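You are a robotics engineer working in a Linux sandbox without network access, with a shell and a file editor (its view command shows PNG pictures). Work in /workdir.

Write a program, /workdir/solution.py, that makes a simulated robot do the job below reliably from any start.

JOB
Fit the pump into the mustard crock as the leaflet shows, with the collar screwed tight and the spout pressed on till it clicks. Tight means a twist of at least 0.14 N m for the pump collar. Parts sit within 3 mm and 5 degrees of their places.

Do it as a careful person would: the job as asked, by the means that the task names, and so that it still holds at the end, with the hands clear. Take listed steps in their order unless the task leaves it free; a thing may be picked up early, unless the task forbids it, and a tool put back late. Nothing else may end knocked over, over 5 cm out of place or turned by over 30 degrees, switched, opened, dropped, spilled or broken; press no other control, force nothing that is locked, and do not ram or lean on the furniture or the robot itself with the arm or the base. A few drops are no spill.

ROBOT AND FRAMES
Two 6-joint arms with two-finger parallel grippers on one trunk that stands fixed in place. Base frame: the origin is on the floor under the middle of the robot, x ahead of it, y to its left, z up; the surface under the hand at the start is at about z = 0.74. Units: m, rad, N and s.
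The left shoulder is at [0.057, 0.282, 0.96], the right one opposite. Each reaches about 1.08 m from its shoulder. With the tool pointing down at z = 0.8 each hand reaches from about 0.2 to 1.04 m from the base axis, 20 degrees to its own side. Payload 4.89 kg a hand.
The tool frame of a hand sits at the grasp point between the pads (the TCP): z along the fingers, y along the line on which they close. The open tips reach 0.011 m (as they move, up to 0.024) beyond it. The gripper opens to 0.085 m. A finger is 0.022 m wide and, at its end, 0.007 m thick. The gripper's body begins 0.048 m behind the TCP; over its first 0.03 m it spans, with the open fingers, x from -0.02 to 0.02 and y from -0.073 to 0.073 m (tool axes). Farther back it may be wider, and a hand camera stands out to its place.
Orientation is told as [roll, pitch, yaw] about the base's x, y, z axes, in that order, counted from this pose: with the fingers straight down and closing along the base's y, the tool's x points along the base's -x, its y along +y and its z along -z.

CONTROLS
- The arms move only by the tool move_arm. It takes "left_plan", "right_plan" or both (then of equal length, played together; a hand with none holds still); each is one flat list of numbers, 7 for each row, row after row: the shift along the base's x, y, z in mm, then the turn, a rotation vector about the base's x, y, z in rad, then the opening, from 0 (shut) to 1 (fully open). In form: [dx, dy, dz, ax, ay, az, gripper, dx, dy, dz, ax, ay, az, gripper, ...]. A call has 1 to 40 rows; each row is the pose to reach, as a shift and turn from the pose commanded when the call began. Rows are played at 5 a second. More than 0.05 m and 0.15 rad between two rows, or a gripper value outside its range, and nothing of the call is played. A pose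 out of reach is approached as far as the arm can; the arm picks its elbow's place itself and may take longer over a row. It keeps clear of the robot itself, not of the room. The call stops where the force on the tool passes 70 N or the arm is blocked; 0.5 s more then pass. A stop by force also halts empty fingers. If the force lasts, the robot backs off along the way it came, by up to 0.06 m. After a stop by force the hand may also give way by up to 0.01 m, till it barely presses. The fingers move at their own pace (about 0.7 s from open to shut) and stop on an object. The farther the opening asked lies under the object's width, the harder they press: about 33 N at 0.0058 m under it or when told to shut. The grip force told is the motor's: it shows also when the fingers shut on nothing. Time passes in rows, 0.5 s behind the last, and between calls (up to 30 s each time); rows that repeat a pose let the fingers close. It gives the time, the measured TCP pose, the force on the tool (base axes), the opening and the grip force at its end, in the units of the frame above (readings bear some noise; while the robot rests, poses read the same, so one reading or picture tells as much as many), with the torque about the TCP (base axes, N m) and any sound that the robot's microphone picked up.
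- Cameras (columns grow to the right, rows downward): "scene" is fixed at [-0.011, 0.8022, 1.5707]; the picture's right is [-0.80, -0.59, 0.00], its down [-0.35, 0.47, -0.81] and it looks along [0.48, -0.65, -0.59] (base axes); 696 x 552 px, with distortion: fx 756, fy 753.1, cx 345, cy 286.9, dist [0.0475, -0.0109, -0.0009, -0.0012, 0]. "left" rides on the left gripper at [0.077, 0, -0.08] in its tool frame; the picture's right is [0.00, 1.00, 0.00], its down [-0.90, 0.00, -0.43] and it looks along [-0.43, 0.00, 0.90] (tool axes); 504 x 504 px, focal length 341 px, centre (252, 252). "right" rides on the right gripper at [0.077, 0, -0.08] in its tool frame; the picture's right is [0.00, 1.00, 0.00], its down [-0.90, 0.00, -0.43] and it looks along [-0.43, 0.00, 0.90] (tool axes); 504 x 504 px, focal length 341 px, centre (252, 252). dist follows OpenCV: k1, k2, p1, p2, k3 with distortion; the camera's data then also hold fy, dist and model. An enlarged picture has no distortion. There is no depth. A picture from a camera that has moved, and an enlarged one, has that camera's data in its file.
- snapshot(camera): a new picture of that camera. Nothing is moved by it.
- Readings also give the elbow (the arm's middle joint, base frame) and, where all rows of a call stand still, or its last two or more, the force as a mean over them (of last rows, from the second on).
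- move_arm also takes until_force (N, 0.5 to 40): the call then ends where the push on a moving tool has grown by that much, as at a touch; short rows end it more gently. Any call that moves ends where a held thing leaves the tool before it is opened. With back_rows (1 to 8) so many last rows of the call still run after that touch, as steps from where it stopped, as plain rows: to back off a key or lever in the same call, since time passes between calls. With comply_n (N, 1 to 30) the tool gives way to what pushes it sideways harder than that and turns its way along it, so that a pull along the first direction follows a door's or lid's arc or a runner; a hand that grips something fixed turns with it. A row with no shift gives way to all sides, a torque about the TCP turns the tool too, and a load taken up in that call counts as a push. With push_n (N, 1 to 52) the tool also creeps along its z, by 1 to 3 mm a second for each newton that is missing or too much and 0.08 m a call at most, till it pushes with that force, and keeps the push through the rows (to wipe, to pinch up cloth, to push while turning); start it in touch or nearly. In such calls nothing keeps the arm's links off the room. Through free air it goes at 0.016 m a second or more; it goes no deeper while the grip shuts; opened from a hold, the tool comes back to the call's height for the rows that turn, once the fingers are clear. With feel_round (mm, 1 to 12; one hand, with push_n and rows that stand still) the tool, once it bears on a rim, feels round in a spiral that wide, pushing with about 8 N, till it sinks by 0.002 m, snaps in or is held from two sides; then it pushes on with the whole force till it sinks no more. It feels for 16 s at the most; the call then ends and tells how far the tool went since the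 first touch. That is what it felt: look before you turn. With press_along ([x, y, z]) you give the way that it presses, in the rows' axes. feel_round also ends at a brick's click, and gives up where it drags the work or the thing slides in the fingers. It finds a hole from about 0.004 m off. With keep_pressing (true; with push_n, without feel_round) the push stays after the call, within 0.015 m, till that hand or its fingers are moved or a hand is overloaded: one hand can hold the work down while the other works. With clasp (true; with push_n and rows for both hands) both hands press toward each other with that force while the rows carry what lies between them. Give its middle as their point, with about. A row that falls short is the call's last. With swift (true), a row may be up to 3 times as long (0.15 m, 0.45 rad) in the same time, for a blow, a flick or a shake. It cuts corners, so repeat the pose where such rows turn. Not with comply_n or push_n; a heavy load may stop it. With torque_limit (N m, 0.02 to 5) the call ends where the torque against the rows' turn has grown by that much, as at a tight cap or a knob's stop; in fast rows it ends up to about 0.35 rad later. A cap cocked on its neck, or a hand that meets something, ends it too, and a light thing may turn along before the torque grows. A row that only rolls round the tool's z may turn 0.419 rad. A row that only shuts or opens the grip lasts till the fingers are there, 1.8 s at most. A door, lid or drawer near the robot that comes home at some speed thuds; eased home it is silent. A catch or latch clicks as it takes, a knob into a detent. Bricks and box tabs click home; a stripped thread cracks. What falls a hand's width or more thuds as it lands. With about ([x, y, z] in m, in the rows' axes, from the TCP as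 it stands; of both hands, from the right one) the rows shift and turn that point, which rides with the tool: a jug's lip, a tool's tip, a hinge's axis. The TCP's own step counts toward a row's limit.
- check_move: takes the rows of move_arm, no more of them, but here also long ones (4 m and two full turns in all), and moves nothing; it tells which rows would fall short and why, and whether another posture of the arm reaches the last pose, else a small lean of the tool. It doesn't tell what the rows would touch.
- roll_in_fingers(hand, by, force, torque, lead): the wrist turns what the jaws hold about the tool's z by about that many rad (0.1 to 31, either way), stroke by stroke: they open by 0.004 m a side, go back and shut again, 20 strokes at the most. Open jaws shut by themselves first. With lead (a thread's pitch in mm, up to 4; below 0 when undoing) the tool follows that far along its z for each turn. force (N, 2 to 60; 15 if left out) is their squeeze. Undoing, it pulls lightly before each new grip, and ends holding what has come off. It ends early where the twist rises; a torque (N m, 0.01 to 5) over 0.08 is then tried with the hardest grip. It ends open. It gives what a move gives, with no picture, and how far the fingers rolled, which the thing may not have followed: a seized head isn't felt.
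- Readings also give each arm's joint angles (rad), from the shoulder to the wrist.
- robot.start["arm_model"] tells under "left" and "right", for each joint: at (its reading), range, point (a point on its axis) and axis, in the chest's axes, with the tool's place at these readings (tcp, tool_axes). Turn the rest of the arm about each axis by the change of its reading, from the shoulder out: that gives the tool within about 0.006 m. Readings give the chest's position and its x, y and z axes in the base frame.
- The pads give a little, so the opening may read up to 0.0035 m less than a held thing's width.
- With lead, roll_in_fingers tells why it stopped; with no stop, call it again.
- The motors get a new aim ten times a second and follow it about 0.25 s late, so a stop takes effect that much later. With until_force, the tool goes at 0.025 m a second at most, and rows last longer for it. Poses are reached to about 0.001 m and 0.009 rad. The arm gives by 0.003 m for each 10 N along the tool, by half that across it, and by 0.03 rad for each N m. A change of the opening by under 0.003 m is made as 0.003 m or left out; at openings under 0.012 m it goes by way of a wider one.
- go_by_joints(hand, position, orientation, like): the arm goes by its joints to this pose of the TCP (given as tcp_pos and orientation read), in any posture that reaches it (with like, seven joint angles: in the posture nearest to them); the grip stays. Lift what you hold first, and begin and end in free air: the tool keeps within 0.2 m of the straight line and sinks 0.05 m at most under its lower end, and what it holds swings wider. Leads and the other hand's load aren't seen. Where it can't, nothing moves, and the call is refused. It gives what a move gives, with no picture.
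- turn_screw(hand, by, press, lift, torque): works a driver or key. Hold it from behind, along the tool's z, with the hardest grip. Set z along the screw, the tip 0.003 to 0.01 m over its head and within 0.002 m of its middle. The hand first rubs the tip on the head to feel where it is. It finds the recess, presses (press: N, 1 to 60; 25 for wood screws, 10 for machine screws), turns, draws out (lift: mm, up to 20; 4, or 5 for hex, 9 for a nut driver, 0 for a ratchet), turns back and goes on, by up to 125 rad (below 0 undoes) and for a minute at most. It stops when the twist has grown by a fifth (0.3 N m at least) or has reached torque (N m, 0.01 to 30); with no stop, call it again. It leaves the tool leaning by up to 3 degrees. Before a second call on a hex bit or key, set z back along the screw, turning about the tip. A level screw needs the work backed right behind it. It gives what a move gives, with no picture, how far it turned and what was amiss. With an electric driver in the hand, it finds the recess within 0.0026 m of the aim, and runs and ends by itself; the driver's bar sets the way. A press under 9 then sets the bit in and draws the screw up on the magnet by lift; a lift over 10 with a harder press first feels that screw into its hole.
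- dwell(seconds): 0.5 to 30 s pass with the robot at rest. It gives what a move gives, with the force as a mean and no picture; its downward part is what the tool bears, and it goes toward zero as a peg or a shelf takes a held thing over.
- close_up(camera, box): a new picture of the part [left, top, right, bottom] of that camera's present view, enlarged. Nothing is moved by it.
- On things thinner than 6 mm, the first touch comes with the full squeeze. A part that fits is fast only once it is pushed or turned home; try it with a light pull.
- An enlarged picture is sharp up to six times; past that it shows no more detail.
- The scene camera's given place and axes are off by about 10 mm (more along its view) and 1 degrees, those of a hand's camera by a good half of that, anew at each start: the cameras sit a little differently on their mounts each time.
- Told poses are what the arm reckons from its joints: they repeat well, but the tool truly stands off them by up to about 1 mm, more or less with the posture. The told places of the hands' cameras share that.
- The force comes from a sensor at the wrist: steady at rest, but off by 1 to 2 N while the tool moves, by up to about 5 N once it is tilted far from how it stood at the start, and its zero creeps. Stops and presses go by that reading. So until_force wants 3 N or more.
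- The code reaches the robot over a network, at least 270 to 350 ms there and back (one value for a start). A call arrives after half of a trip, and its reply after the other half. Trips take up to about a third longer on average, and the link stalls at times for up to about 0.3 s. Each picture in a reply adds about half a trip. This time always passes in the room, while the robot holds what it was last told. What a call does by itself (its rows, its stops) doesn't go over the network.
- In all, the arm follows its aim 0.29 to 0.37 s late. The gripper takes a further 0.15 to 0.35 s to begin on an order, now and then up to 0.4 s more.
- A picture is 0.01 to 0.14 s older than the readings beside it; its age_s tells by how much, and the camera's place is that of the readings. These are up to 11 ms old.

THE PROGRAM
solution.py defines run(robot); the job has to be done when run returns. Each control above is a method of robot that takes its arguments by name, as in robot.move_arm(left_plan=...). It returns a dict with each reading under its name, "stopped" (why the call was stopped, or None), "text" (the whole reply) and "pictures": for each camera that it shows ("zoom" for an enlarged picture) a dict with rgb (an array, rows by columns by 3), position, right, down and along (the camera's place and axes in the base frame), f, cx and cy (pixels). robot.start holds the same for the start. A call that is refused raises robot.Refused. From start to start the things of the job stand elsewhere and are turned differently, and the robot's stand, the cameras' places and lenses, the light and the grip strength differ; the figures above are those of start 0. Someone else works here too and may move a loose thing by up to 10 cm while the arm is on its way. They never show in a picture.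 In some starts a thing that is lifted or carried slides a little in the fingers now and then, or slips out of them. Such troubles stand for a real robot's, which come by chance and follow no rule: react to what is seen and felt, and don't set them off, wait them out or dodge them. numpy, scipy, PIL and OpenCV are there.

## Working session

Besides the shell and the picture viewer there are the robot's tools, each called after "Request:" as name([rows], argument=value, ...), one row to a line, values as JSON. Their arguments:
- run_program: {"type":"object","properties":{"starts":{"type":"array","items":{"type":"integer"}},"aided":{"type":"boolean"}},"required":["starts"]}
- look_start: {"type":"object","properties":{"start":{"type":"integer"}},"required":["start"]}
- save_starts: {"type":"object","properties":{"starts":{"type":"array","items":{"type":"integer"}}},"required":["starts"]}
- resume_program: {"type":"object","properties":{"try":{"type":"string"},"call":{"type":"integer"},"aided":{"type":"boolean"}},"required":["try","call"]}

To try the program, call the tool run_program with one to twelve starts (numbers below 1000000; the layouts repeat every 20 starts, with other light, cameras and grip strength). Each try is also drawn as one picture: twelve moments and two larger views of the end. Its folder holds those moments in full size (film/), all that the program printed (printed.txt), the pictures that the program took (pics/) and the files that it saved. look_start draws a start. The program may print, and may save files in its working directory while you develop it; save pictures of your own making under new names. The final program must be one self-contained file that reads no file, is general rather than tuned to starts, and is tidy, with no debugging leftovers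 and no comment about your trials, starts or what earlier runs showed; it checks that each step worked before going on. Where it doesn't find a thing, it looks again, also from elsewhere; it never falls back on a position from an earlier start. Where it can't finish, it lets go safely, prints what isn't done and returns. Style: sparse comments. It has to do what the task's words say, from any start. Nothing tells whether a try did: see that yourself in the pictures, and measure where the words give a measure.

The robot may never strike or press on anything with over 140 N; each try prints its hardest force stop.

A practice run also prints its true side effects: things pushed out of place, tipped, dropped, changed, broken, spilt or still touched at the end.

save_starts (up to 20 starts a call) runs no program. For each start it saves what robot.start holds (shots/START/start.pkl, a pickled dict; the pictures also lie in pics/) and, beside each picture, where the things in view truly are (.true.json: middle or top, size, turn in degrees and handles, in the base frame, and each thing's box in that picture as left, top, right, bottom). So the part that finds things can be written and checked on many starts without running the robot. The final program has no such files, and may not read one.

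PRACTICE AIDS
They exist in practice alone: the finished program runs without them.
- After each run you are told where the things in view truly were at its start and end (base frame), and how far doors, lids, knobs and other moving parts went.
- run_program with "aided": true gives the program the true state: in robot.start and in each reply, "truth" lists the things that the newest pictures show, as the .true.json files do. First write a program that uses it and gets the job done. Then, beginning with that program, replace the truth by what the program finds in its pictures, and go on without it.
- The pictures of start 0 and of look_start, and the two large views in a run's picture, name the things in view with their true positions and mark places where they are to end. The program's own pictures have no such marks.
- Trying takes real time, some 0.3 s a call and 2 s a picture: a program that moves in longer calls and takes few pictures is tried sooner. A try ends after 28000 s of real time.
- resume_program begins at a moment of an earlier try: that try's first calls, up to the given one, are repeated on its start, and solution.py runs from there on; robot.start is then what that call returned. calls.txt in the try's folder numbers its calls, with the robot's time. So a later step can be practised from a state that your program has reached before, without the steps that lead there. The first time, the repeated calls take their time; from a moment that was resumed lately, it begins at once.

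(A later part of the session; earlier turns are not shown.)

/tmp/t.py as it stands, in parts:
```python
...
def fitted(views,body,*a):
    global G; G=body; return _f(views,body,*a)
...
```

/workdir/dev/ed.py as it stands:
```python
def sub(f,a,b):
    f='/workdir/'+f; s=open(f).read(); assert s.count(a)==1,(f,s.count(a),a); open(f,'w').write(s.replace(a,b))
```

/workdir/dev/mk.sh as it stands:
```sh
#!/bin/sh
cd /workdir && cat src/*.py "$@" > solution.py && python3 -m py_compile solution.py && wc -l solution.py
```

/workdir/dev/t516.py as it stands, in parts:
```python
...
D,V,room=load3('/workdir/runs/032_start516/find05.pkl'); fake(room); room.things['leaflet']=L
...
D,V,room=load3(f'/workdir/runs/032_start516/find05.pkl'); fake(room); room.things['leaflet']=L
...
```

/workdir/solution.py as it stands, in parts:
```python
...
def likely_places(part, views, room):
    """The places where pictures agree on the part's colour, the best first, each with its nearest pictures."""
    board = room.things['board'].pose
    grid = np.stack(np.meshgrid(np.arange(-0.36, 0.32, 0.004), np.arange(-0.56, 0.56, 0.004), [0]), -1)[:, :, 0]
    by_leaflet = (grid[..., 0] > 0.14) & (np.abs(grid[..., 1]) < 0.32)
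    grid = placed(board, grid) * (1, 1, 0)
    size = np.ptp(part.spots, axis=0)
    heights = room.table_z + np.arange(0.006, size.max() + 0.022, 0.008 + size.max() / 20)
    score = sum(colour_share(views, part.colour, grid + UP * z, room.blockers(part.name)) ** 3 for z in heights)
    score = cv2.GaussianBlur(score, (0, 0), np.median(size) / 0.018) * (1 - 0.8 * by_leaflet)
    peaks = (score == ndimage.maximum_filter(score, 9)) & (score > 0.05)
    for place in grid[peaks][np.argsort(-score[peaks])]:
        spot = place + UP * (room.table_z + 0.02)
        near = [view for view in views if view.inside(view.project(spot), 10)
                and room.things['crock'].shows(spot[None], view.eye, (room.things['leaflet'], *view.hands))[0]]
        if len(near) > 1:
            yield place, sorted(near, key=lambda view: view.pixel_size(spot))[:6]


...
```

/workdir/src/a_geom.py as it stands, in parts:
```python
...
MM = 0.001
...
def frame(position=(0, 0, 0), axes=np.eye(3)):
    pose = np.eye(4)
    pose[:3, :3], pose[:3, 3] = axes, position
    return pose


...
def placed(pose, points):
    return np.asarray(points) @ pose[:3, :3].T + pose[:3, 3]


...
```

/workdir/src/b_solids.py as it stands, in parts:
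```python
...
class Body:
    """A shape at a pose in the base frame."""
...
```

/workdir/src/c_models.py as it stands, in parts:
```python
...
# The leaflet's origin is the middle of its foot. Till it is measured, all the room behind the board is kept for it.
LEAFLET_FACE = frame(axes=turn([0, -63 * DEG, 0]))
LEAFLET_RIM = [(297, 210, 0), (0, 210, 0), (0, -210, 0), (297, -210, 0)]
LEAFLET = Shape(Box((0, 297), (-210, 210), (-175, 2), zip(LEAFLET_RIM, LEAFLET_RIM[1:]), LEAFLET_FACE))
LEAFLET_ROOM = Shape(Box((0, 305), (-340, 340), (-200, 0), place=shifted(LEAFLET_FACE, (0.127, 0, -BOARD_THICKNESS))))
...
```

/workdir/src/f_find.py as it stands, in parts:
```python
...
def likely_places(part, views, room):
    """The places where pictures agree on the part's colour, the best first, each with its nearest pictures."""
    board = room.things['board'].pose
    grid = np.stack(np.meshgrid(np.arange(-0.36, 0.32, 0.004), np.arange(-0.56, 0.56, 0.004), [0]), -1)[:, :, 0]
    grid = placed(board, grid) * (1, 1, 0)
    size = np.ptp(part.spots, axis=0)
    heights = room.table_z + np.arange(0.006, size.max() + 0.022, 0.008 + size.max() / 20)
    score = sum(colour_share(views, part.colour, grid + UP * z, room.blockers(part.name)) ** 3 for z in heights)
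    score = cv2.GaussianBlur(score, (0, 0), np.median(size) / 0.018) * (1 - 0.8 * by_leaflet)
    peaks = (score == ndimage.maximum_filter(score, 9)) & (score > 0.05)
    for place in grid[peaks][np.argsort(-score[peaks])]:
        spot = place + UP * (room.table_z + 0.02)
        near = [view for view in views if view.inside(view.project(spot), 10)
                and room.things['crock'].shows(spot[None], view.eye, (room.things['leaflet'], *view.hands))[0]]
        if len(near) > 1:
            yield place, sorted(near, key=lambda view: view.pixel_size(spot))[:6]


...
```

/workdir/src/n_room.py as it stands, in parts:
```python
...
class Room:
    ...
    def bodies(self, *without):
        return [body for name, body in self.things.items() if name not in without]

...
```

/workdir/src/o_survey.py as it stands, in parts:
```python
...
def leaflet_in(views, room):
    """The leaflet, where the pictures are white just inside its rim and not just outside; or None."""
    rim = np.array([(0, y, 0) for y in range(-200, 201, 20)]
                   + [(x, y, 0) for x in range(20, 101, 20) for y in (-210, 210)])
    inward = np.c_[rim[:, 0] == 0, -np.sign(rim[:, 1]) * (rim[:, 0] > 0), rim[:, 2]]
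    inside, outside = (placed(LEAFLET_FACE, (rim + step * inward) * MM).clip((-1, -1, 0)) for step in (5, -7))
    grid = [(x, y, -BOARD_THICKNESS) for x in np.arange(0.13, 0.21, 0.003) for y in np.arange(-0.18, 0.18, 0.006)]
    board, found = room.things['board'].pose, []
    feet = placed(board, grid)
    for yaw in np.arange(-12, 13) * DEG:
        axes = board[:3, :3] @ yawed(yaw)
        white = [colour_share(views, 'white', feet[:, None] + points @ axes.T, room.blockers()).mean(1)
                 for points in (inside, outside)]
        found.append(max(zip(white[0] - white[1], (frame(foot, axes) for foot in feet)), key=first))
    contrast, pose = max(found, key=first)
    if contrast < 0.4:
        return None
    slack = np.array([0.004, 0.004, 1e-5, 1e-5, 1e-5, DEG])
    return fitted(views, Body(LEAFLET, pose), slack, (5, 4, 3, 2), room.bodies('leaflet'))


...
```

```bash
cd /workdir; cat > /tmp/e.py <<'E'
exec(open('/workdir/dev/ed.py').read())
sub('src/f_find.py',"""    grid = placed(board, grid) * (1, 1, 0)
""","""    by_leaflet = (grid[..., 0] > 0.14) & (np.abs(grid[..., 1]) < 0.32)
    grid = placed(board, grid) * (1, 1, 0)
""")
E
python3 /tmp/e.py; OMP_NUM_THREADS=1 python3 dev/t516.py | tail -10; head -30 runs/032_start516/calls.txt | cut -c1-150; grep -n "left the tool" runs/032_start516/calls.txt | cut -c1-200; grep -c . runs/032_start516/calls.txt
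```

```text
gap to leaflet -0.8353880888146981 board 5.63500498466387
0 0 8
None
('left', 0.0036000000000000003, 0.0236, array([-0.02,  0.  ,  0.09]), np.float64(5.000000000000045))
0.002 0 6
None
('left', 0.0036000000000000003, 0.0236, array([-0.02,  0.  ,  0.09]), np.float64(5.000000000000045))
0.003 0 6
None
('left', 0.0036000000000000003, 0.0236, array([-0.02,  0.  ,  0.09]), np.float64(5.000000000000045))
1 0.2 s check_move
2 2.9 s move_arm
3 3.2 s check_move
4 5.1 s move_arm
5 5.4 s snapshot
6 5.8 s check_move
7 8.6 s move_arm
8 8.9 s check_move
9 11.6 s move_arm
10 11.9 s snapshot
11 12.3 s check_move
12 15.8 s move_arm
13 16.1 s snapshot
14 16.6 s check_move
15 18.5 s move_arm
16 18.8 s snapshot
17 19.2 s check_move
18 22.3 s move_arm
19 22.6 s snapshot
20 23.1 s check_move
21 28.4 s move_arm
22 28.7 s snapshot
23 29.2 s check_move
24 32.3 s move_arm
25 32.6 s snapshot
26 33.0 s check_move
27 36.1 s move_arm
28 36.4 s snapshot
29 36.9 s check_move
30 39.8 s move_arm
1690
```

```bash
cd /workdir; cat > /tmp/e.py <<'E'
exec(open('/workdir/dev/ed.py').read())
sub('src/c_models.py',"(-175, 2),","(-175, 0),")
sub('src/o_survey.py',"""    return fitted(views, Body(LEAFLET, pose), slack, (5, 4, 3, 2), room.bodies('leaflet'))
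""","""    pose = fitted(views, Body(LEAFLET, pose), slack, (5, 4, 3, 2), room.bodies('leaflet')).pose
    return Body(LEAFLET, pose @ frame((-LEAFLET_THICKNESS, 0, 0)))
""")
sub('src/c_models.py',"""LEAFLET_FACE =""","""LEAFLET_THICKNESS = 3 * MM
LEAFLET_FACE =""")
E
python3 /tmp/e.py; OMP_NUM_THREADS=1 python3 dev/t516.py | tail -10; awk '$2>108 && $2<122' runs/032_start516/calls.txt; dev/mk.sh dev/hooks.py
```

```text
gap to leaflet 1.2116106110338225 board 5.635319860145674
0 0 8
None
('left', 0.0036000000000000003, 0.0236, array([-0.02,  0.  ,  0.09]), np.float64(5.000000000000045))
0.002 0 8
None
('left', 0.0036000000000000003, 0.0236, array([-0.02,  0.  ,  0.09]), np.float64(5.000000000000045))
0.003 0 8
None
('left', 0.0036000000000000003, 0.0236, array([-0.02,  0.  ,  0.09]), np.float64(5.000000000000045))
58 108.2 s move_arm
59 110.3 s move_arm
60 112.6 s move_arm
61 112.9 s check_move
62 113.8 s move_arm
63 115.3 s move_arm
64 115.6 s check_move
65 117.9 s move_arm
66 118.2 s snapshot
67 118.6 s check_move
1852 solution.py
```

Request:
resume_program(try="032_start516", call=63, aided=true)

```text
start 516: the program ran to its end; ended at 942 s after 436 calls; force stops 0; side effects: none; picture: runs/033_start516/film.png
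truly, at the start (base frame, m): pump barrel middle [0.698, 0.132, 0.805], turned -53.0 degrees; valve ball middle [0.532, 0.125, 0.767], turned -90.0 degrees; pump plunger middle [0.413, -0.009, 0.749], turned -99.0 degrees; pump collar middle [0.686, -0.136, 0.769], turned 74.0 degrees; pump spout middle [0.458, -0.259, 0.756], turned 1.0 degrees; mustard crock middle [0.592, -0.015, 0.809], turned -90.0 degrees; blue prep board middle [0.592, -0.015, 0.771], turned -90.0 degrees; mustard pump leaflet middle [0.852, 0.086, 0.873], turned -90.0 degrees
truly, at the end (base frame, m): pump barrel middle [0.591, -0.015, 0.828], turned -15.0 degrees; pump plunger middle [0.592, -0.015, 0.873], turned 27.0 degrees; pump collar middle [0.592, -0.015, 0.872], turned 126.0 degrees; pump spout middle [0.569, -0.015, 0.92], turned -90.0 degrees
barrel: it is not where it was
barrel: it has to be laid down for another grip
collar: it is not where it was
The pump is fitted.
```

```bash
cd /workdir; cut -c1-200 runs/033_start516/log.txt | head -60
```

```text
found crock err [0.1 0.2 0.9] tilt 0.0/0
found barrel err [0.4 3.3 0.1] tilt 85.0/85
found ball err [-0.5  0.1  0.2] tilt 0.0/0
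found plunger err [-0.3 -0.3  0.7] tilt 94.3/94
found collar err [ 0.3 -0.1  0.9] tilt 0.0/0
found spout err [-0.1 -0.5 -0.1] tilt 38.4/38 yaw 10.1
plan none barrel 0.0s
>> lay barrel left w4 pick lean 5 tilt 85 [389.8 201.8 753.5] 0.2s
  glance o0 barrel m0.43 e0.29 err [0.5 6.1 0.2] tilt 85.1/85
  grasp it is not where it was gap 24.2
>> barrel: it is not where it was
  measure o1 seat barrel 2 m0.24 moved [ -3.9 -18.   -8.1] 11 off [ -3.1 -18.   -8.1] err [-145.  -207.7   62.1] tilt 10.8/85 | guide [-0.4  0.5  0.9]  e0.73
  looked again None err [-0.4  0.5  0.9] tilt 0.2/0 []
>> confirm find06 0.94 err [-0.2  0.4  0.1] tilt 85.0/85
>> confirm find07 0.94 err [-0.2  0.4  0.1] tilt 85.0/85
located barrel None err [-0.2  0.4  0.1] tilt 85.0/85 [734.6 185.6 758.1]
plan none barrel 0.0s
>> lay barrel left w4 pick lean 5 tilt 85 [372.3  68.7 753.5] 0.2s
  glance o3 barrel m0.96 e0.96 err [-1.   0.1  0.5] tilt 85.2/85
  glance o4 barrel m0.91 e0.93 err [-0.8  0.   0.9] tilt 85.1/85
  grasp None gap 2.7
>> barrel: it has to be laid down for another grip
  measure o5 seat barrel 2 m0.20 moved [-0.7 -4.8 -7.2] 3 off [-0.6 -4.8 -7.2] err [ 211.4 -138.7   63.9] tilt 3.1/85 | guide [-0.3  0.6  0.9]  e0.70
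  looked again None err [-0.3  0.6  0.9] tilt 0.3/0 []
>> confirm find09 0.93 err [ 0.3 -0.2  0.1] tilt 85.0/85
>> confirm find10 0.93 err [ 0.3 -0.2  0.1] tilt 85.0/85
located barrel None err [ 0.3 -0.2  0.1] tilt 85.0/85 [379.1 122.  758.1]
plan barrel left w31 open 51 pick lean 15 x [-0.1 -1.   0.3] z [-0.  -0.3 -1. ] place lean 70 0.2s
  glance o7 barrel m0.94 e0.92 err [ 0.1 -0.5  0.5] tilt 84.7/85
  glance o8 barrel m0.91 e0.91 err [ 0.2 -0.7  0.6] tilt 84.5/85
  grasp None gap 30.4
  measure o9 held barrel 2 m0.80 moved [ 2.9  2.7 -0.1] 3 off [ 2.2  3.3 44.8] err [ 0.  -0.2 -0.4] tilt 2.9/3 | guide [-0.4 -0.3  0.9]  e0.82
  measure o11 held barrel 2 m0.83 moved [ 0.2 -0.1 -0.1] 0 off [ 0.3 -0.1  7.4] err [-0.7 -0.7  0.3] tilt 0.5/0 | guide [-0.4 -0.6  0.9]  e0.80
  measure o13 seat barrel 2 m0.90 moved [-0.1  1.1 -0.6] 0 off [ 1.2  2.5 -0.6] err [-0.3  0.2  0.6] tilt 0.4/0 | guide [-2.  -2.3  0.9]  e0.58
== barrel None at 458 s
plan ball left w16 open 36 pick lean 11 x [-1.   0.  -0.2] z [ 0.2  0.  -1. ] place lean 11 1.6s
  glance o15 ball m0.71 e0.67 err [-0.9  0.1  0.2] tilt 0.0/0
  glance o16 ball m0.75 e0.83 err [-0.7  0.3  0.1] tilt 0.0/0
  grasp None gap 16.0
  measure o17 held ball 2 m0.74 moved [ 0.2 -0.1  2.4] 0 off [ 1.5  1.6 46.6] err [-0.3 -0.2  0.8] tilt 0.4/1 | guide [-0.8 -0.9  0.6]  e0.62
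  measure o19 held ball 2 m0.75 moved [ 0.4 -0.2 -0.3] 0 off [-0.4 -1.5  6.9] err [-0.8 -0.3  1.1] tilt 0.4/1 | guide [-0.4  0.2  0.6]  e0.63
  ball o21 True 0.86 [0.592, -0.015, 0.81]
== ball None at 513 s
plan plunger left w12 open 32 pick lean 4 x [-1.   0.  -0.1] z [ 0.1 -0.  -1. ] place lean 90 2.2s
  glance o22 plunger m0.82 e0.82 err [-0.2  0.3  0.5] tilt 94.3/94
  glance o23 plunger m0.79 e0.90 err [-0.   0.3  0.5] tilt 94.2/94
  grasp None gap 11.7
  measure o24 held plunger 2 m0.93 moved [-0.1 -0.1 -1.3] 0 off [ 0.6  1.6 43.6] err [-0.1  0.3 -0.2] tilt 0.4/0 | guide [-0.5 -1.   0.6]  e0.83
  measure o26 held plunger 2 m0.90 moved [0.2 0.2 0.4] 0 off [-0.4 -1.7  7.6] err [0.6 0.5 0.7] tilt 0.3/0 | guide [-0.2  0.2  0.6]  e0.85
  measure o28 held plunger 2 m0.90 moved [-0.2 -0.3 -0.2] 0 off [0.6 0.3 6.2] err [ 0.2 -0.6  0.4] tilt 0.3/0 | guide [-0.3  0.3  0.6]  e0.86
  measure o30 seat plunger 2 m0.81 moved [0.3 1.1 0.4] 0 off [0.1 0.5 0.4] err [1.  1.2 0.6] tilt 0.2/0 | guide [0.9 0.9 0.6]  e0.56
== plunger None at 573 s
plan collar right w55 open 75 pick lean 0 x [-1.  0.  0.] z [ 0.  0. -1.] place lean 0 0.7s
  glance o32 collar m0.07 e0.08 err [71.7 10.2  0.9] tilt 0.0/0
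  grasp it is not where it was gap 75.3
>> collar: it is not where it was
  measure o33 seat collar 2 m0.14 moved [ 0.8 -0.  -1.4] 3 off [ 1.1 -0.2 -1.4] err [-20.1 136.7 110.3] tilt 3.2/0 | guide [0.6 0.1 0.6]  e0.81
  looked again None err [-0.2 -0.   0.9] tilt 0.0/0 ['ball', 'barrel', 'plunger']
>> confirm find12 0.84 err [0.1 0.3 0.9] tilt 0.0/0
>> confirm find13 0.84 err [0.1 0.3 0.9] tilt 0.0/0
```

View /workdir/runs/033_start516/film.png

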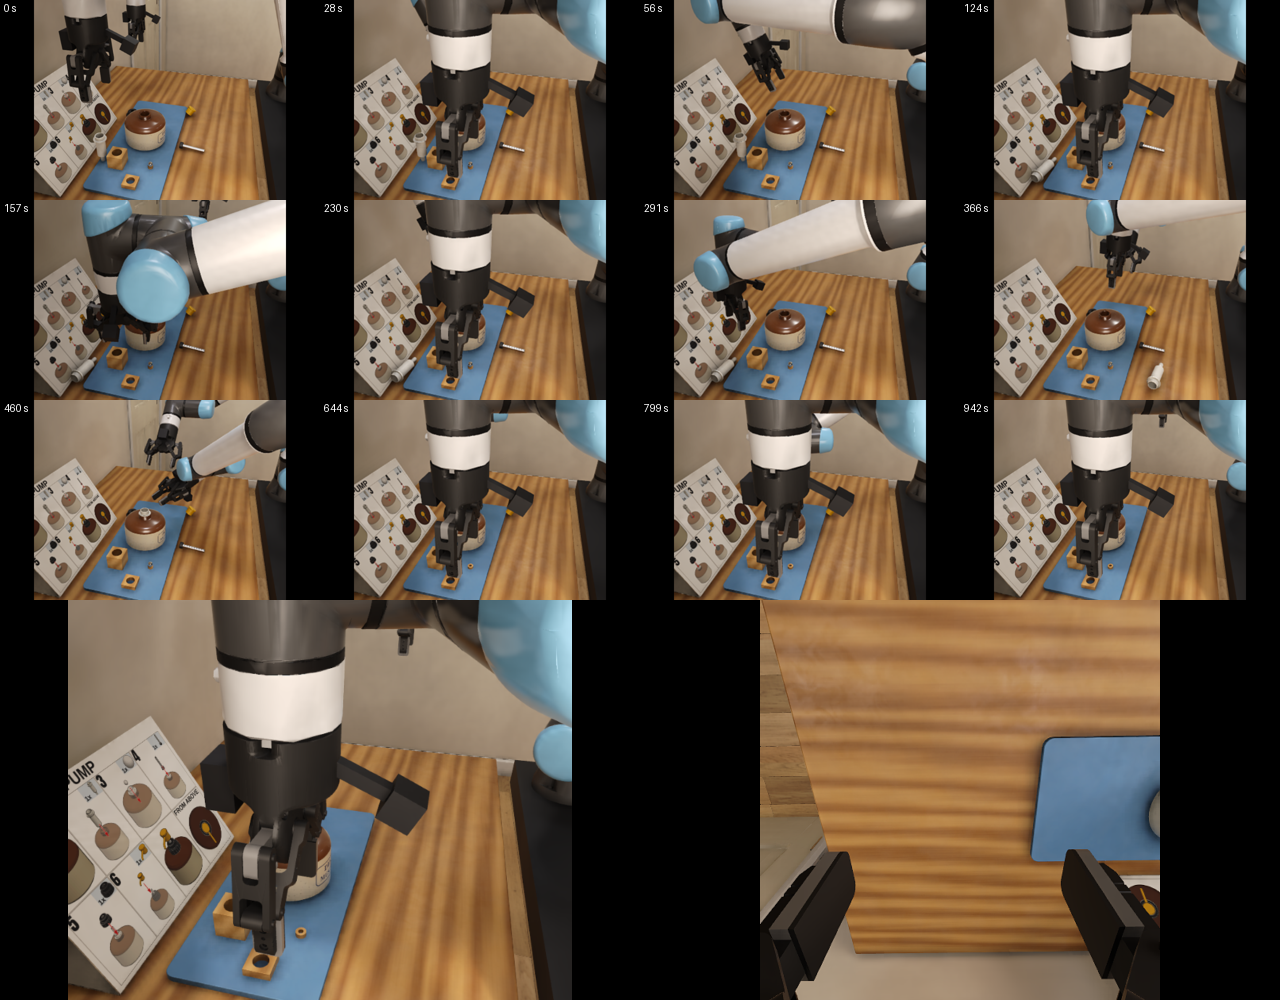

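```bash
cd /workdir; dev/mk.sh dev/hooks.py dev/slip.py
```

```text
1874 solution.py
```

Request:
run_program(starts=[600,601,602,603,604,605,606,607,608,609,610,611], aided=true)

```text
start 600: the program ran to its end; ended at 1171 s after 639 calls; force stops 0; side effects: none; picture: runs/034_start600/film.png
truly, at the start (base frame, m): pump barrel middle [0.657, 0.18, 0.805], turned 132.0 degrees; valve ball middle [0.532, 0.125, 0.767], turned -90.0 degrees; pump plunger middle [0.526, 0.229, 0.798], turned -143.0 degrees; pump collar middle [0.638, -0.191, 0.769], turned 14.0 degrees; pump spout middle [0.509, -0.211, 0.767], turned 101.0 degrees; mustard crock middle [0.592, -0.015, 0.809], turned -90.0 degrees; blue prep board middle [0.592, -0.015, 0.771], turned -90.0 degrees; mustard pump leaflet middle [0.853, 0.009, 0.873], turned -89.0 degrees
truly, at the end (base frame, m): pump plunger middle [0.591, -0.015, 0.873], turned 163.0 degrees; pump collar middle [0.592, -0.015, 0.872], turned 9.0 degrees; pump spout middle [0.568, -0.015, 0.92], turned -90.0 degrees
barrel: it slipped out of the fingers
plunger: it slipped out of the fingers
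collar: it slipped out of the fingers
collar: it is not where it was
spout: it slipped out of the fingers
spout: the fingers are not round it
The pump is fitted.

start 601: the program ran to its end; ended at 4603 s after 2050 calls; force stops 0; side effects: none; picture: runs/034_start601/film.png
truly, at the start (base frame, m): pump barrel middle [0.625, 0.212, 0.805], turned -106.0 degrees; valve ball middle [0.532, 0.125, 0.767], turned -90.0 degrees; pump plunger middle [0.407, 0.148, 0.749], turned 70.0 degrees; pump collar middle [0.667, -0.145, 0.769], turned 16.0 degrees; pump spout middle [0.571, -0.198, 0.767], turned -7.0 degrees; mustard crock middle [0.592, -0.015, 0.809], turned -90.0 degrees; blue prep board middle [0.592, -0.015, 0.771], turned -90.0 degrees
truly, at the end (base frame, m): pump barrel middle [0.592, -0.015, 0.828], turned 179.0 degrees; pump plunger middle [0.209, 0.154, 0.746], turned 91.0 degrees; pump collar middle [0.667, -0.145, 0.769], turned 16.0 degrees; pump spout middle [0.571, -0.198, 0.767], turned -7.0 degrees
barrel: it slipped out of the fingers
plunger: it slipped out of the fingers
plunger: it shows nowhere else
plunger: there is no way to take it
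plunger: it shows nowhere else
plunger: it shows nowhere else
plunger: it shows nowhere else
plunger: it shows nowhere else
plunger: it shows nowhere else
plunger: there is no way to take it
plunger: it shows nowhere else
Stopped: the plunger went wrong too often. Not done: fit the plunger, fit the collar, screw the collar tight, fit the spout, press the spout on

start 602: the program ran to its end; ended at 1312 s after 678 calls; force stops 0; side effects: none; picture: runs/034_start602/film.png
truly, at the start (base frame, m): pump barrel middle [0.623, 0.262, 0.793], turned 62.0 degrees; valve ball middle [0.532, 0.125, 0.767], turned -90.0 degrees; pump plunger middle [0.483, 0.165, 0.798], turned -34.0 degrees; pump collar middle [0.643, -0.266, 0.769], turned -114.0 degrees; pump spout middle [0.539, -0.207, 0.767], turned 163.0 degrees; mustard crock middle [0.592, -0.015, 0.809], turned -90.0 degrees; blue prep board middle [0.592, -0.015, 0.771], turned -90.0 degrees
truly, at the end (base frame, m): pump plunger middle [0.593, -0.016, 0.873], turned -135.0 degrees; pump collar middle [0.592, -0.015, 0.872], turned -84.0 degrees; pump spout middle [0.569, -0.016, 0.92], turned -90.0 degrees
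barrel: it slipped out of the fingers
barrel: it has to be laid down for another grip
plunger: it slipped out of the fingers
collar: it slipped out of the fingers
spout: it slipped out of the fingers
The pump is fitted.

start 603: the program ran to its end; ended at 1281 s after 678 calls; force stops 0; side effects: none; picture: runs/034_start603/film.png
truly, at the start (base frame, m): pump barrel middle [0.691, 0.03, 0.805], turned 41.0 degrees; valve ball middle [0.532, 0.025, 0.767], turned -90.0 degrees; pump plunger middle [0.539, 0.138, 0.798], turned -131.0 degrees; pump collar middle [0.631, -0.326, 0.769], turned 65.0 degrees; pump spout middle [0.485, -0.263, 0.767], turned -113.0 degrees; mustard crock middle [0.592, -0.115, 0.809], turned -90.0 degrees; mustard pump leaflet middle [0.833, -0.061, 0.873], turned -90.0 degrees; blue prep board middle [0.592, -0.115, 0.771], turned -90.0 degrees
truly, at the end (base frame, m): pump plunger middle [0.591, -0.115, 0.873], turned -111.0 degrees; pump collar middle [0.592, -0.115, 0.872], turned 120.0 degrees; pump spout middle [0.568, -0.115, 0.92], turned -90.0 degrees
barrel: it slipped out of the fingers
barrel: it slipped out of the fingers
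barrel: it has to be laid down for another grip
plunger: it slipped out of the fingers
collar: it is not where it was
collar: it slipped out of the fingers
spout: it slipped out of the fingers
The pump is fitted.

start 604: the program ran to its end; ended at 1677 s after 882 calls; force stops 0; side effects: none; picture: runs/034_start604/film.png
truly, at the start (base frame, m): pump barrel middle [0.642, 0.207, 0.805], turned -90.0 degrees; valve ball middle [0.582, 0.175, 0.767], turned -90.0 degrees; pump plunger middle [0.536, 0.155, 0.798], turned 54.0 degrees; pump collar middle [0.702, -0.21, 0.769], turned -171.0 degrees; pump spout middle [0.522, -0.182, 0.767], turned -3.0 degrees; mustard crock middle [0.642, 0.035, 0.809], turned -90.0 degrees; blue prep board middle [0.642, 0.035, 0.771], turned -90.0 degrees
truly, at the end (base frame, m): pump plunger middle [0.642, 0.034, 0.873], turned 155.0 degrees; pump collar middle [0.642, 0.035, 0.872], turned -169.0 degrees; pump spout middle [0.618, 0.034, 0.92], turned -90.0 degrees
barrel: it slipped out of the fingers
barrel: the jaws did not close on it
barrel: it shows nowhere else
barrel: it has to be laid down for another grip
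plunger: it slipped out of the fingers
collar: it slipped out of the fingers
spout: it slipped out of the fingers
The pump is fitted.

start 605: the program ran to its end; ended at 1214 s after 610 calls; force stops 0; side effects: none; picture: runs/034_start605/film.png
truly, at the start (base frame, m): pump barrel middle [0.646, 0.226, 0.793], turned 161.0 degrees; valve ball middle [0.582, 0.075, 0.767], turned -90.0 degrees; pump plunger middle [0.46, -0.087, 0.749], turned -93.0 degrees; pump collar middle [0.698, -0.194, 0.769], turned -109.0 degrees; pump spout middle [0.561, -0.2, 0.767], turned -179.0 degrees; mustard crock middle [0.642, -0.065, 0.809], turned -90.0 degrees; mustard pump leaflet middle [0.893, -0.106, 0.873], turned -86.0 degrees; blue prep board middle [0.642, -0.065, 0.771], turned -90.0 degrees
truly, at the end (base frame, m): pump plunger middle [0.642, -0.065, 0.873], turned -138.0 degrees; pump collar middle [0.642, -0.065, 0.872], turned -86.0 degrees; pump spout middle [0.619, -0.065, 0.92], turned -89.0 degrees
barrel: it slipped out of the fingers
barrel: it slipped out of the fingers
plunger: it slipped out of the fingers
plunger: it slipped out of the fingers
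collar: it slipped out of the fingers
spout: it slipped out of the fingers
The pump is fitted.

start 606: the program ran to its end; ended at 1316 s after 693 calls; force stops 0; side effects: none; picture: runs/034_start606/film.png
truly, at the start (base frame, m): pump barrel middle [0.588, 0.365, 0.793], turned -71.0 degrees; valve ball middle [0.532, 0.225, 0.767], turned -90.0 degrees; pump plunger middle [0.518, 0.307, 0.798], turned 73.0 degrees; pump collar middle [0.623, -0.097, 0.769], turned -159.0 degrees; pump spout middle [0.532, -0.117, 0.767], turned 160.0 degrees; mustard crock middle [0.592, 0.085, 0.809], turned -90.0 degrees; blue prep board middle [0.592, 0.085, 0.771], turned -90.0 degrees; mustard pump leaflet middle [0.849, 0.131, 0.873], turned -94.0 degrees
truly, at the end (base frame, m): pump plunger middle [0.592, 0.084, 0.873], turned 124.0 degrees; pump collar middle [0.592, 0.085, 0.872], turned -142.0 degrees; pump spout middle [0.569, 0.084, 0.92], turned -90.0 degrees
barrel: it slipped out of the fingers
barrel: it has to be laid down for another grip
plunger: it slipped out of the fingers
plunger: it slipped out of the fingers
plunger: it has to be laid down for another grip
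collar: it slipped out of the fingers
spout: it slipped out of the fingers
The pump is fitted.

start 607: the program ran to its end; ended at 1112 s after 571 calls; force stops 0; side effects: none; picture: runs/034_start607/film.png
truly, at the start (base frame, m): pump barrel middle [0.682, 0.208, 0.805], turned -180.0 degrees; valve ball middle [0.532, 0.125, 0.767], turned -90.0 degrees; pump plunger middle [0.407, 0.046, 0.749], turned 70.0 degrees; pump collar middle [0.628, -0.174, 0.769], turned 175.0 degrees; pump spout middle [0.495, -0.221, 0.767], turned -119.0 degrees; mustard crock middle [0.592, -0.015, 0.809], turned -90.0 degrees
truly, at the end (base frame, m): pump plunger middle [0.591, -0.016, 0.873], turned -134.0 degrees; pump collar middle [0.592, -0.015, 0.872], turned -166.0 degrees; pump spout middle [0.568, -0.016, 0.92], turned -90.0 degrees
barrel: it slipped out of the fingers
plunger: it slipped out of the fingers
collar: it slipped out of the fingers
spout: it slipped out of the fingers
spout: it does not show in the hand as it should
The pump is fitted.

start 608: the program ran to its end; ended at 4127 s after 2143 calls; force stops 0; side effects: none; picture: runs/034_start608/film.png
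truly, at the start (base frame, m): pump barrel middle [0.739, 0.124, 0.805], turned 95.0 degrees; valve ball middle [0.582, 0.075, 0.767], turned -90.0 degrees; pump plunger middle [0.629, 0.067, 0.798], turned 86.0 degrees; pump collar middle [0.748, -0.203, 0.769], turned -85.0 degrees; pump spout middle [0.597, -0.195, 0.767], turned 53.0 degrees; mustard crock middle [0.642, -0.065, 0.809], turned -90.0 degrees; blue prep board middle [0.642, -0.065, 0.771], turned -90.0 degrees
truly, at the end (base frame, m): pump barrel middle [0.686, 0.051, 0.825], turned -93.0 degrees; pump plunger middle [0.629, 0.067, 0.798], turned 86.0 degrees; pump collar middle [0.748, -0.203, 0.769], turned -85.0 degrees; pump spout middle [0.597, -0.195, 0.767], turned 53.0 degrees
barrel: it slipped out of the fingers
barrel: it shows nowhere else
barrel: it shows nowhere else
barrel: it shows nowhere else
barrel: it shows nowhere else
barrel: it shows nowhere else
barrel: it shows nowhere else
barrel: it shows nowhere else
barrel: it shows nowhere else
barrel: it shows nowhere else
Stopped: the barrel went wrong too often. Not done: fit the barrel, fit the ball, fit the plunger, fit the collar, screw the collar tight, fit the spout, press the spout on

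start 609: the program ran to its end; ended at 1028 s after 513 calls; force stops 0; side effects: none; picture: runs/034_start609/film.png
truly, at the start (base frame, m): pump barrel middle [0.675, 0.277, 0.805], turned -81.0 degrees; valve ball middle [0.532, 0.175, 0.767], turned -90.0 degrees; pump plunger middle [0.478, -0.041, 0.798], turned -87.0 degrees; pump collar middle [0.688, -0.164, 0.769], turned 144.0 degrees; pump spout middle [0.445, -0.177, 0.752], turned -70.0 degrees; mustard crock middle [0.592, 0.035, 0.809], turned -90.0 degrees; blue prep board middle [0.592, 0.035, 0.771], turned -90.0 degrees; mustard pump leaflet middle [0.861, 0.019, 0.873], turned -90.0 degrees
truly, at the end (base frame, m): pump plunger middle [0.592, 0.035, 0.873], turned -64.0 degrees; pump collar middle [0.592, 0.035, 0.872], turned 102.0 degrees; pump spout middle [0.568, 0.035, 0.92], turned -90.0 degrees
barrel: it slipped out of the fingers
plunger: it slipped out of the fingers
collar: it slipped out of the fingers
spout: it slipped out of the fingers
The pump is fitted.

start 610: the program ran to its end; ended at 3162 s after 1728 calls; force stops 0; side effects: none; picture: runs/034_start610/film.png
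truly, at the start (base frame, m): pump barrel middle [0.67, 0.278, 0.805], turned -176.0 degrees; valve ball middle [0.582, 0.175, 0.767], turned -90.0 degrees; pump plunger middle [0.53, 0.209, 0.798], turned -1.0 degrees; pump collar middle [0.738, -0.16, 0.769], turned -13.0 degrees; pump spout middle [0.586, -0.153, 0.767], turned -151.0 degrees; mustard crock middle [0.642, 0.035, 0.809], turned -90.0 degrees; blue prep board middle [0.642, 0.035, 0.771], turned -90.0 degrees
truly, at the end (base frame, m): pump barrel middle [0.642, 0.035, 0.828], turned 150.0 degrees; pump plunger middle [0.641, 0.035, 0.873], turned -7.0 degrees; pump collar middle [0.642, 0.035, 0.872], turned -5.0 degrees; pump spout middle [0.679, -0.063, 0.764], turned 68.0 degrees
barrel: it slipped out of the fingers
barrel: it has to be laid down for another grip
plunger: it slipped out of the fingers
collar: it slipped out of the fingers
spout: it slipped out of the fingers
spout: there is no way to take it
spout: it does not show in the hand as it should
spout: there is no way to take it
spout: there is no way to take it
spout: there is no way to take it
spout: it shows nowhere else
spout: there is no way to take it
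spout: it shows nowhere else
spout: there is no way to take it
Stopped: the spout went wrong too often. Not done: fit the spout, press the spout on

start 611: the program ran to its end; ended at 2084 s after 1187 calls; force stops 0; side effects: none; picture: runs/034_start611/film.png
truly, at the start (base frame, m): pump barrel middle [0.646, 0.193, 0.805], turned -130.0 degrees; valve ball middle [0.532, 0.075, 0.767], turned -90.0 degrees; pump plunger middle [0.513, 0.153, 0.798], turned -96.0 degrees; pump collar middle [0.684, -0.267, 0.769], turned 84.0 degrees; pump spout middle [0.43, -0.001, 0.752], turned -96.0 degrees; mustard crock middle [0.592, -0.065, 0.809], turned -90.0 degrees; mustard pump leaflet middle [0.863, -0.072, 0.873], turned -88.0 degrees; blue prep board middle [0.592, -0.065, 0.771], turned -90.0 degrees
truly, at the end (base frame, m): pump barrel middle [0.592, -0.066, 0.828], turned -123.0 degrees; valve ball middle [0.689, -0.009, 0.76], turned -172.0 degrees; pump plunger middle [0.513, 0.153, 0.798], turned -96.0 degrees; pump collar middle [0.684, -0.267, 0.769], turned 84.0 degrees; pump spout middle [0.43, -0.001, 0.752], turned -96.0 degrees
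barrel: it slipped out of the fingers
ball: it slipped out of the fingers
ball: it is not where it was
ball: there is no way to take it
ball: there is no way to take it
ball: it shows nowhere else
ball: it is not where it was
ball: there is no way to take it
ball: there is no way to take it
ball: it shows nowhere else
ball: it is not where it was
Stopped: the ball went wrong too often. Not done: fit the ball, fit the plunger, fit the collar, screw the collar tight, fit the spout, press the spout on
```

```bash
cd /workdir; for s in 601 608 610 611; do echo "## $s"; grep -E "^>>|located|plan none|^end" runs/034_start$s/log.txt | grep -v confirm | cut -c1-200 | head -24; ls runs/034_start$s/film | tail -3; done; python3 - <<'E'
import cv2,glob,numpy as np
ims=[]
for s in (601,608,610,611):
    f=cv2.imread(f'/workdir/runs/034_start{s}/film.png'); ims.append(f[400:1000])
cv2.imwrite('/tmp/a.png',np.vstack([i[200:,60:640] for i in ims[:2]]) if 0 else np.vstack([np.hstack([i[200:,60:580] for i in ims[:2]]),np.hstack([i[200:,60:580] for i in ims[2:]])]))
E
```

```text
## 601
>> DROPPED barrel from [ 592.1  -14.6 1032.3]
>> barrel: it slipped out of the fingers
located barrel None err [-0.1  0.2 -0.3] tilt 101.9/102 [563.1 181.1 780.7]
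>> DROPPED plunger from [ 393.6  138.8 1000.6]
>> plunger: it slipped out of the fingers
located plunger it shows nowhere else  None
>> plunger: it shows nowhere else
located plunger None err [ 449.8 -152.4   47.3] tilt 5.3/90 [658.8   1.6 793.3]
plan none plunger 0.1s
>> plunger: there is no way to take it
located plunger it shows nowhere else  None
>> plunger: it shows nowhere else
located plunger it shows nowhere else  None
>> plunger: it shows nowhere else
located plunger it shows nowhere else  None
>> plunger: it shows nowhere else
located plunger it shows nowhere else  None
>> plunger: it shows nowhere else
located plunger it shows nowhere else  None
>> plunger: it shows nowhere else
located plunger None err [ 449.8 -153.1   47.3] tilt 10.0/90 [658.8   0.9 793.3]
plan none plunger 0.1s
>> plunger: there is no way to take it
located plunger it shows nowhere else  None
09_3488s.png
10_4105s.png
11_4603s.png
## 608
>> DROPPED barrel from [ 645.8  -57.3 1028.6]
>> barrel: it slipped out of the fingers
located barrel it shows nowhere else  None
>> barrel: it shows nowhere else
located barrel it shows nowhere else  None
>> barrel: it shows nowhere else
located barrel it shows nowhere else  None
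>> barrel: it shows nowhere else
located barrel it shows nowhere else  None
>> barrel: it shows nowhere else
located barrel it shows nowhere else  None
>> barrel: it shows nowhere else
located barrel it shows nowhere else  None
>> barrel: it shows nowhere else
located barrel it shows nowhere else  None
>> barrel: it shows nowhere else
located barrel it shows nowhere else  None
>> barrel: it shows nowhere else
located barrel it shows nowhere else  None
>> barrel: it shows nowhere else
>> Stopped: the barrel went wrong too often. Not done: fit the barrel, fit the ball, fit the plunger, fit the collar, screw the collar tight, fit the spout, press the spout on
end [('barrel', [0.686, 0.051, 0.825], -93.0, 105), ('ball', [0.582, 0.075, 0.767], -90.0, 0), ('plunger', [0.629, 0.067, 0.798], 86.0, 0), ('collar', [0.748, -0.203, 0.769], -85.0, 0), ('spout', [0.5
09_3123s.png
10_3649s.png
11_4127s.png
## 610
>> DROPPED barrel from [ 643.7   53.4 1024.9]
>> barrel: it slipped out of the fingers
located barrel None err [-1.1  1.4 -0.6] tilt 85.0/85 [606.7 183.4 769.4]
plan none barrel 0.1s
>> lay barrel left w4 pick lean 5 tilt 85 [423.  119.9 752.7] 0.4s
>> barrel: it has to be laid down for another grip
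located barrel None err [-1.   1.8 -0.6] tilt 85.0/85 [459.8 169.  757.4]
>> DROPPED plunger from [587.5 119.1 959.5]
>> plunger: it slipped out of the fingers
located plunger None err [-0.3  0.5 -0.4] tilt 0.0/0 [568.7 150.5 797.6]
>> DROPPED collar from [ 725.7 -134.4  986.9]
>> collar: it slipped out of the fingers
located collar None err [0.2 0.2 0.1] tilt 0.0/0 [ 737.3 -158.8  769.1]
>> DROPPED spout from [616.6 -80.3 907.8]
>> spout: it slipped out of the fingers
located spout None err [0.7 0.1 0.5] tilt 85.4/86 yaw 69.0 [684.3 -67.3 764.8]
plan none spout 0.0s
>> spout: there is no way to take it
located spout None err [-15.9 -14.1  28.8] tilt 86.1/86 yaw 125.9 [667.9 -81.3 792.2]
>> spout: it does not show in the hand as it should
located spout None err [ 0.8 -0.1  0.7] tilt 86.2/86 yaw 72.5 [679.4 -63.5 765. ]
plan none spout 0.0s
>> spout: there is no way to take it
located spout None err [ 0.7 -0.3  0.7] tilt 86.2/86 yaw 72.5 [679.3 -63.7 765.1]
09_2093s.png
10_2864s.png
11_3162s.png
## 611
>> DROPPED barrel from [ 605.3    0.7 1004.5]
>> barrel: it slipped out of the fingers
located barrel None err [-0.3  0.3  0.7] tilt 0.0/0 [612.7  41.6 805.8]
>> ball: it slipped out of the fingers
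located ball None err [-0.2 -0.3  0.1] tilt 0.0/117 [688.9  -9.3 760.1]
>> ball: it is not where it was
located ball None err [ 76.5 136.2 -11.9] tilt 0.0/117 [765.6 127.2 748.1]
plan none ball 0.2s
>> ball: there is no way to take it
located ball None err [  94.3 -271.1  -11.9] tilt 0.0/117 [ 783.3 -280.1  748.1]
plan none ball 0.1s
>> ball: there is no way to take it
located ball it shows nowhere else  None
>> ball: it shows nowhere else
located ball None err [-0.1 -0.4  0.1] tilt 0.0/117 [689.   -9.3 760.1]
>> ball: it is not where it was
located ball None err [ 76.3 136.3 -11.9] tilt 0.0/117 [765.4 127.4 748.1]
plan none ball 0.1s
>> ball: there is no way to take it
located ball None err [  94.1 -271.2  -11.9] tilt 0.0/117 [ 783.1 -280.2  748.1]
plan none ball 0.1s
>> ball: there is no way to take it
located ball it shows nowhere else  None
>> ball: it shows nowhere else
09_1398s.png
10_1723s.png
11_2084s.png
```

View /tmp/a.png

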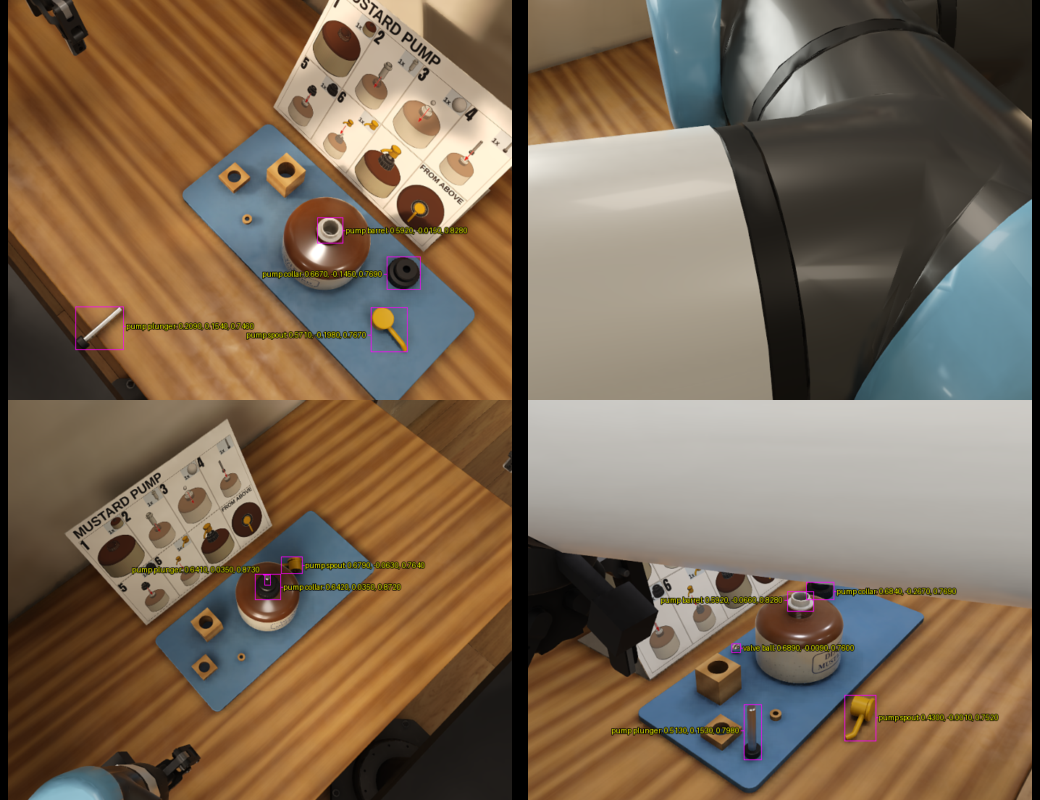

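```bash
cd /workdir; grep -vE "confirm" runs/034_start611/log.txt | sed -n 14,40p | cut -c1-200; echo; grep -E "confirm" runs/034_start608/log.txt | head -12 | cut -c1-200; echo; grep -A14 "DROPPED spout" runs/034_start610/log.txt | cut -c1-220; cat dev/ov.py dev/fv.py
```

```text
  measure o2 seat barrel 2 m0.25 moved [-6.9  5.2  1. ] 5 off [-6.6  5.4  1. ] err [ -24.3 -103.5   24.8] tilt 5.1/0 | guide [-0.5 -0.   0.7]  e0.69
  looked again None err [-0.5 -0.   0.7] tilt 0.1/0 []
located barrel None err [-0.3  0.3  0.7] tilt 0.0/0 [612.7  41.6 805.8]
plan barrel left w31 open 51 pick lean 0 x [-1.  0.  0.] z [ 0.  0. -1.] place lean 0 0.8s
  glance o4 barrel m0.81 e0.86 err [-1.   0.1  1.1] tilt 0.1/0
  glance o5 barrel m0.81 e0.82 err [-0.8  0.2  1.3] tilt 0.1/0
  grasp None gap 30.4
  measure o6 held barrel 2 m0.82 moved [ 0.7 -0.4 -0.1] 0 off [ 0.8 -0.6 44.6] err [-1.  -0.6  0.3] tilt 0.4/0 | guide [-0.3 -0.1  0.7]  e0.81
  measure o8 held barrel 2 m0.82 moved [ 0.2 -0.3 -0.1] 0 off [-0.4  0.6  7.3] err [-0.7 -1.1  1. ] tilt 0.1/0 | guide [-0.2 -0.5  0.7]  e0.80
  measure o10 seat barrel 2 m0.76 moved [ 1.1  0.8 -1.2] 1 off [ 1.3  0.7 -1.2] err [ 0.2 -0.2 -0.2] tilt 0.8/0 | guide [-0.5 -0.5  0.7]  e0.69
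== barrel None at 251 s
plan ball left w16 open 36 pick lean 11 x [-1.   0.  -0.2] z [ 0.2  0.  -1. ] place lean 11 1.7s
  glance o12 ball m0.72 e0.72 err [-1.3  0.1  0. ] tilt 0.0/0
  glance o13 ball m0.75 e0.80 err [-0.6  0.1 -0. ] tilt 0.0/0
  grasp None gap 16.0
   [286] stop left stopped in row 27 (left hand): the held thing left the tool; the comma thud, thud [575.1 -52.3 954.1] [1.1, -0.6, -0.7] 0.03
>> ball: it slipped out of the fingers
  ball o14 False 0.34 [0.689, -0.009, 0.76]
  looked again None err [-0.1 -0.1  0.7] tilt 0.0/0 ['barrel']
located ball None err [-0.2 -0.3  0.1] tilt 0.0/117 [688.9  -9.3 760.1]
plan ball left w16 open 36 pick lean 0 x [-1.  0.  0.] z [ 0.  0. -1.] place lean 0 0.7s
  glance o15 ball m0.71 e0.78 err [-0.5 -0.3  0.1] tilt 0.0/117
  glance o16 ball m0.00 e0.00 err [-0.5 -0.3  0.1] tilt 0.0/117
  grasp it is not where it was gap 36.1
>> ball: it is not where it was
  ball o17 False 0.37 [0.689, -0.009, 0.76]
  looked again None err [ 0.1 -0.   0.7] tilt 0.0/0 ['barrel']

>> confirm find06 0.38 err [121.6   0.7 -63.9] tilt 66.1/105
>> confirm find07 0.39 err [121.7   0.5 -63.9] tilt 66.7/105
>> confirm find10 0.38 err [115.  -21.8 -52.3] tilt 108.0/105
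>> confirm find11 0.38 err [116.2 -21.3 -52.3] tilt 108.0/105
>> confirm find13 0.43 err [ 125.4 -114.1  -33.3] tilt 18.2/105
>> confirm find14 0.41 err [ 125.7 -110.3  -32.4] tilt 13.7/105
>> confirm find16 0.32 err [ 119.3 -153.7  -38.6] tilt 34.0/105
>> confirm find17 0.32 err [ 119.4 -153.2  -38.6] tilt 34.0/105
>> confirm find20 0.31 err [ 109.8 -294.8  -20.4] tilt 10.0/105
>> confirm find21 0.31 err [ 110.1 -294.9  -20.7] tilt 10.0/105
>> confirm find23 0.25 err [108.9  47.  -52.4] tilt 58.0/105
>> confirm find24 0.26 err [109.3  47.3 -52.4] tilt 58.0/105

>> DROPPED spout from [616.6 -80.3 907.8]
>> spout: it slipped out of the fingers
  measure o53 seat spout 2 m0.09 moved [0.  1.2 4.2] 93 off [-0.1  2.8  4.2] err [-40.8 128.9 159.9] tilt 3.4/86 yaw 111.1 | guide [-0.6  0.1 -0.3]  e0.87
  looked again None err [-0.4  0.   0.1] tilt 0.0/0 ['ball', 'barrel', 'collar', 'plunger']
>> confirm find18 0.91 err [0.7 0.1 0.5] tilt 85.4/86 yaw 69.0
>> confirm find19 0.91 err [0.7 0.1 0.5] tilt 85.4/86 yaw 69.0
located spout None err [0.7 0.1 0.5] tilt 85.4/86 yaw 69.0 [684.3 -67.3 764.8]
plan none spout 0.0s
>> spout: there is no way to take it
  measure o55 seat spout 2 m0.10 moved [-3.4 -0.8 13.9] 88 off [-3.9 -0.6 13.9] err [-46.7 125.6 170.1] tilt 2.2/86 yaw 115.8 | guide [-0.6  0.4 -0.3]  e0.89
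  looked again None err [-0.6  0.3  0.1] tilt 0.0/0 ['ball', 'barrel', 'collar', 'plunger']
>> confirm find24 0.67 err [-16.4 -14.4  28.8] tilt 85.9/86 yaw 142.7
>> confirm find25 0.68 err [-15.9 -14.1  28.8] tilt 86.1/86 yaw 125.9
located spout None err [-15.9 -14.1  28.8] tilt 86.1/86 yaw 125.9 [667.9 -81.3 792.2]
plan spout right w36 open 56 pick lean 36 x [-0.6  0.6  0.6] z [-0.5  0.4 -0.8] place lean 50 0.1s
import cv2,numpy as np,sys,glob
d=sorted(glob.glob('/workdir/runs/'+sys.argv[1]+('' if 'start' in sys.argv[1] else '_*')))[0]
ids=[]
for a in sys.argv[2:]:
    ids+=list(range(int(a.split('-')[0]),int(a.split('-')[1])+1)) if '-' in a else [int(a)]
ims=[cv2.imread(f'{d}/o{i:03d}.jpg') for i in ids]; ims=[i for i in ims if i is not None]
nc=min(len(ims),5 if len(ims)>8 else 4); S=min(504,1500//nc); nr=(len(ims)+nc-1)//nc
W=np.zeros((nr*S,nc*S,3),np.uint8)
for k,i in enumerate(ims): W[k//nc*S:k//nc*S+S,k%nc*S:k%nc*S+S]=cv2.resize(i,(S,S),interpolation=cv2.INTER_AREA)
cv2.imwrite('/tmp/a.png',W)
exec(open('/workdir/dev/lib.py').read())
ims=[]
for f in sys.argv[1:]:
    D,V,room=load3(f); t=D['truth'][D['part']]; p=np.array(t['centre']); print(t['centre'],t['tilt'],t['yaw'],len(V))
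    for v in [v for v in V if v.inside(v.project(p),10)][:4]:
        c=v.project(p); h=int(0.1/v.pixel_size(p)); im=((v.raw/255.)**0.75*255).astype(np.uint8)[:,:,::-1]
        im=cv2.warpAffine(np.ascontiguousarray(im),np.float32([[1,0,h-c[0]],[0,1,h-c[1]]]),(2*h,2*h))
        ims.append(cv2.resize(im,(300,300),interpolation=cv2.INTER_CUBIC)[::-1,::-1])
sheet(ims,4)
```

```bash
cd /workdir; python3 dev/ov.py 034_start611 15 16; cp /tmp/a.png /tmp/b.png; OMP_NUM_THREADS=1 python3 dev/fv.py runs/034_start608/find05.pkl runs/034_start608/find08.pkl runs/034_start610/find18.pkl
```

```text
[0.686, 0.051, 0.825] 105 -93.0 4
[0.686, 0.051, 0.825] 105 -93.0 4
[0.684, -0.067, 0.764] 86 66.0 4
```

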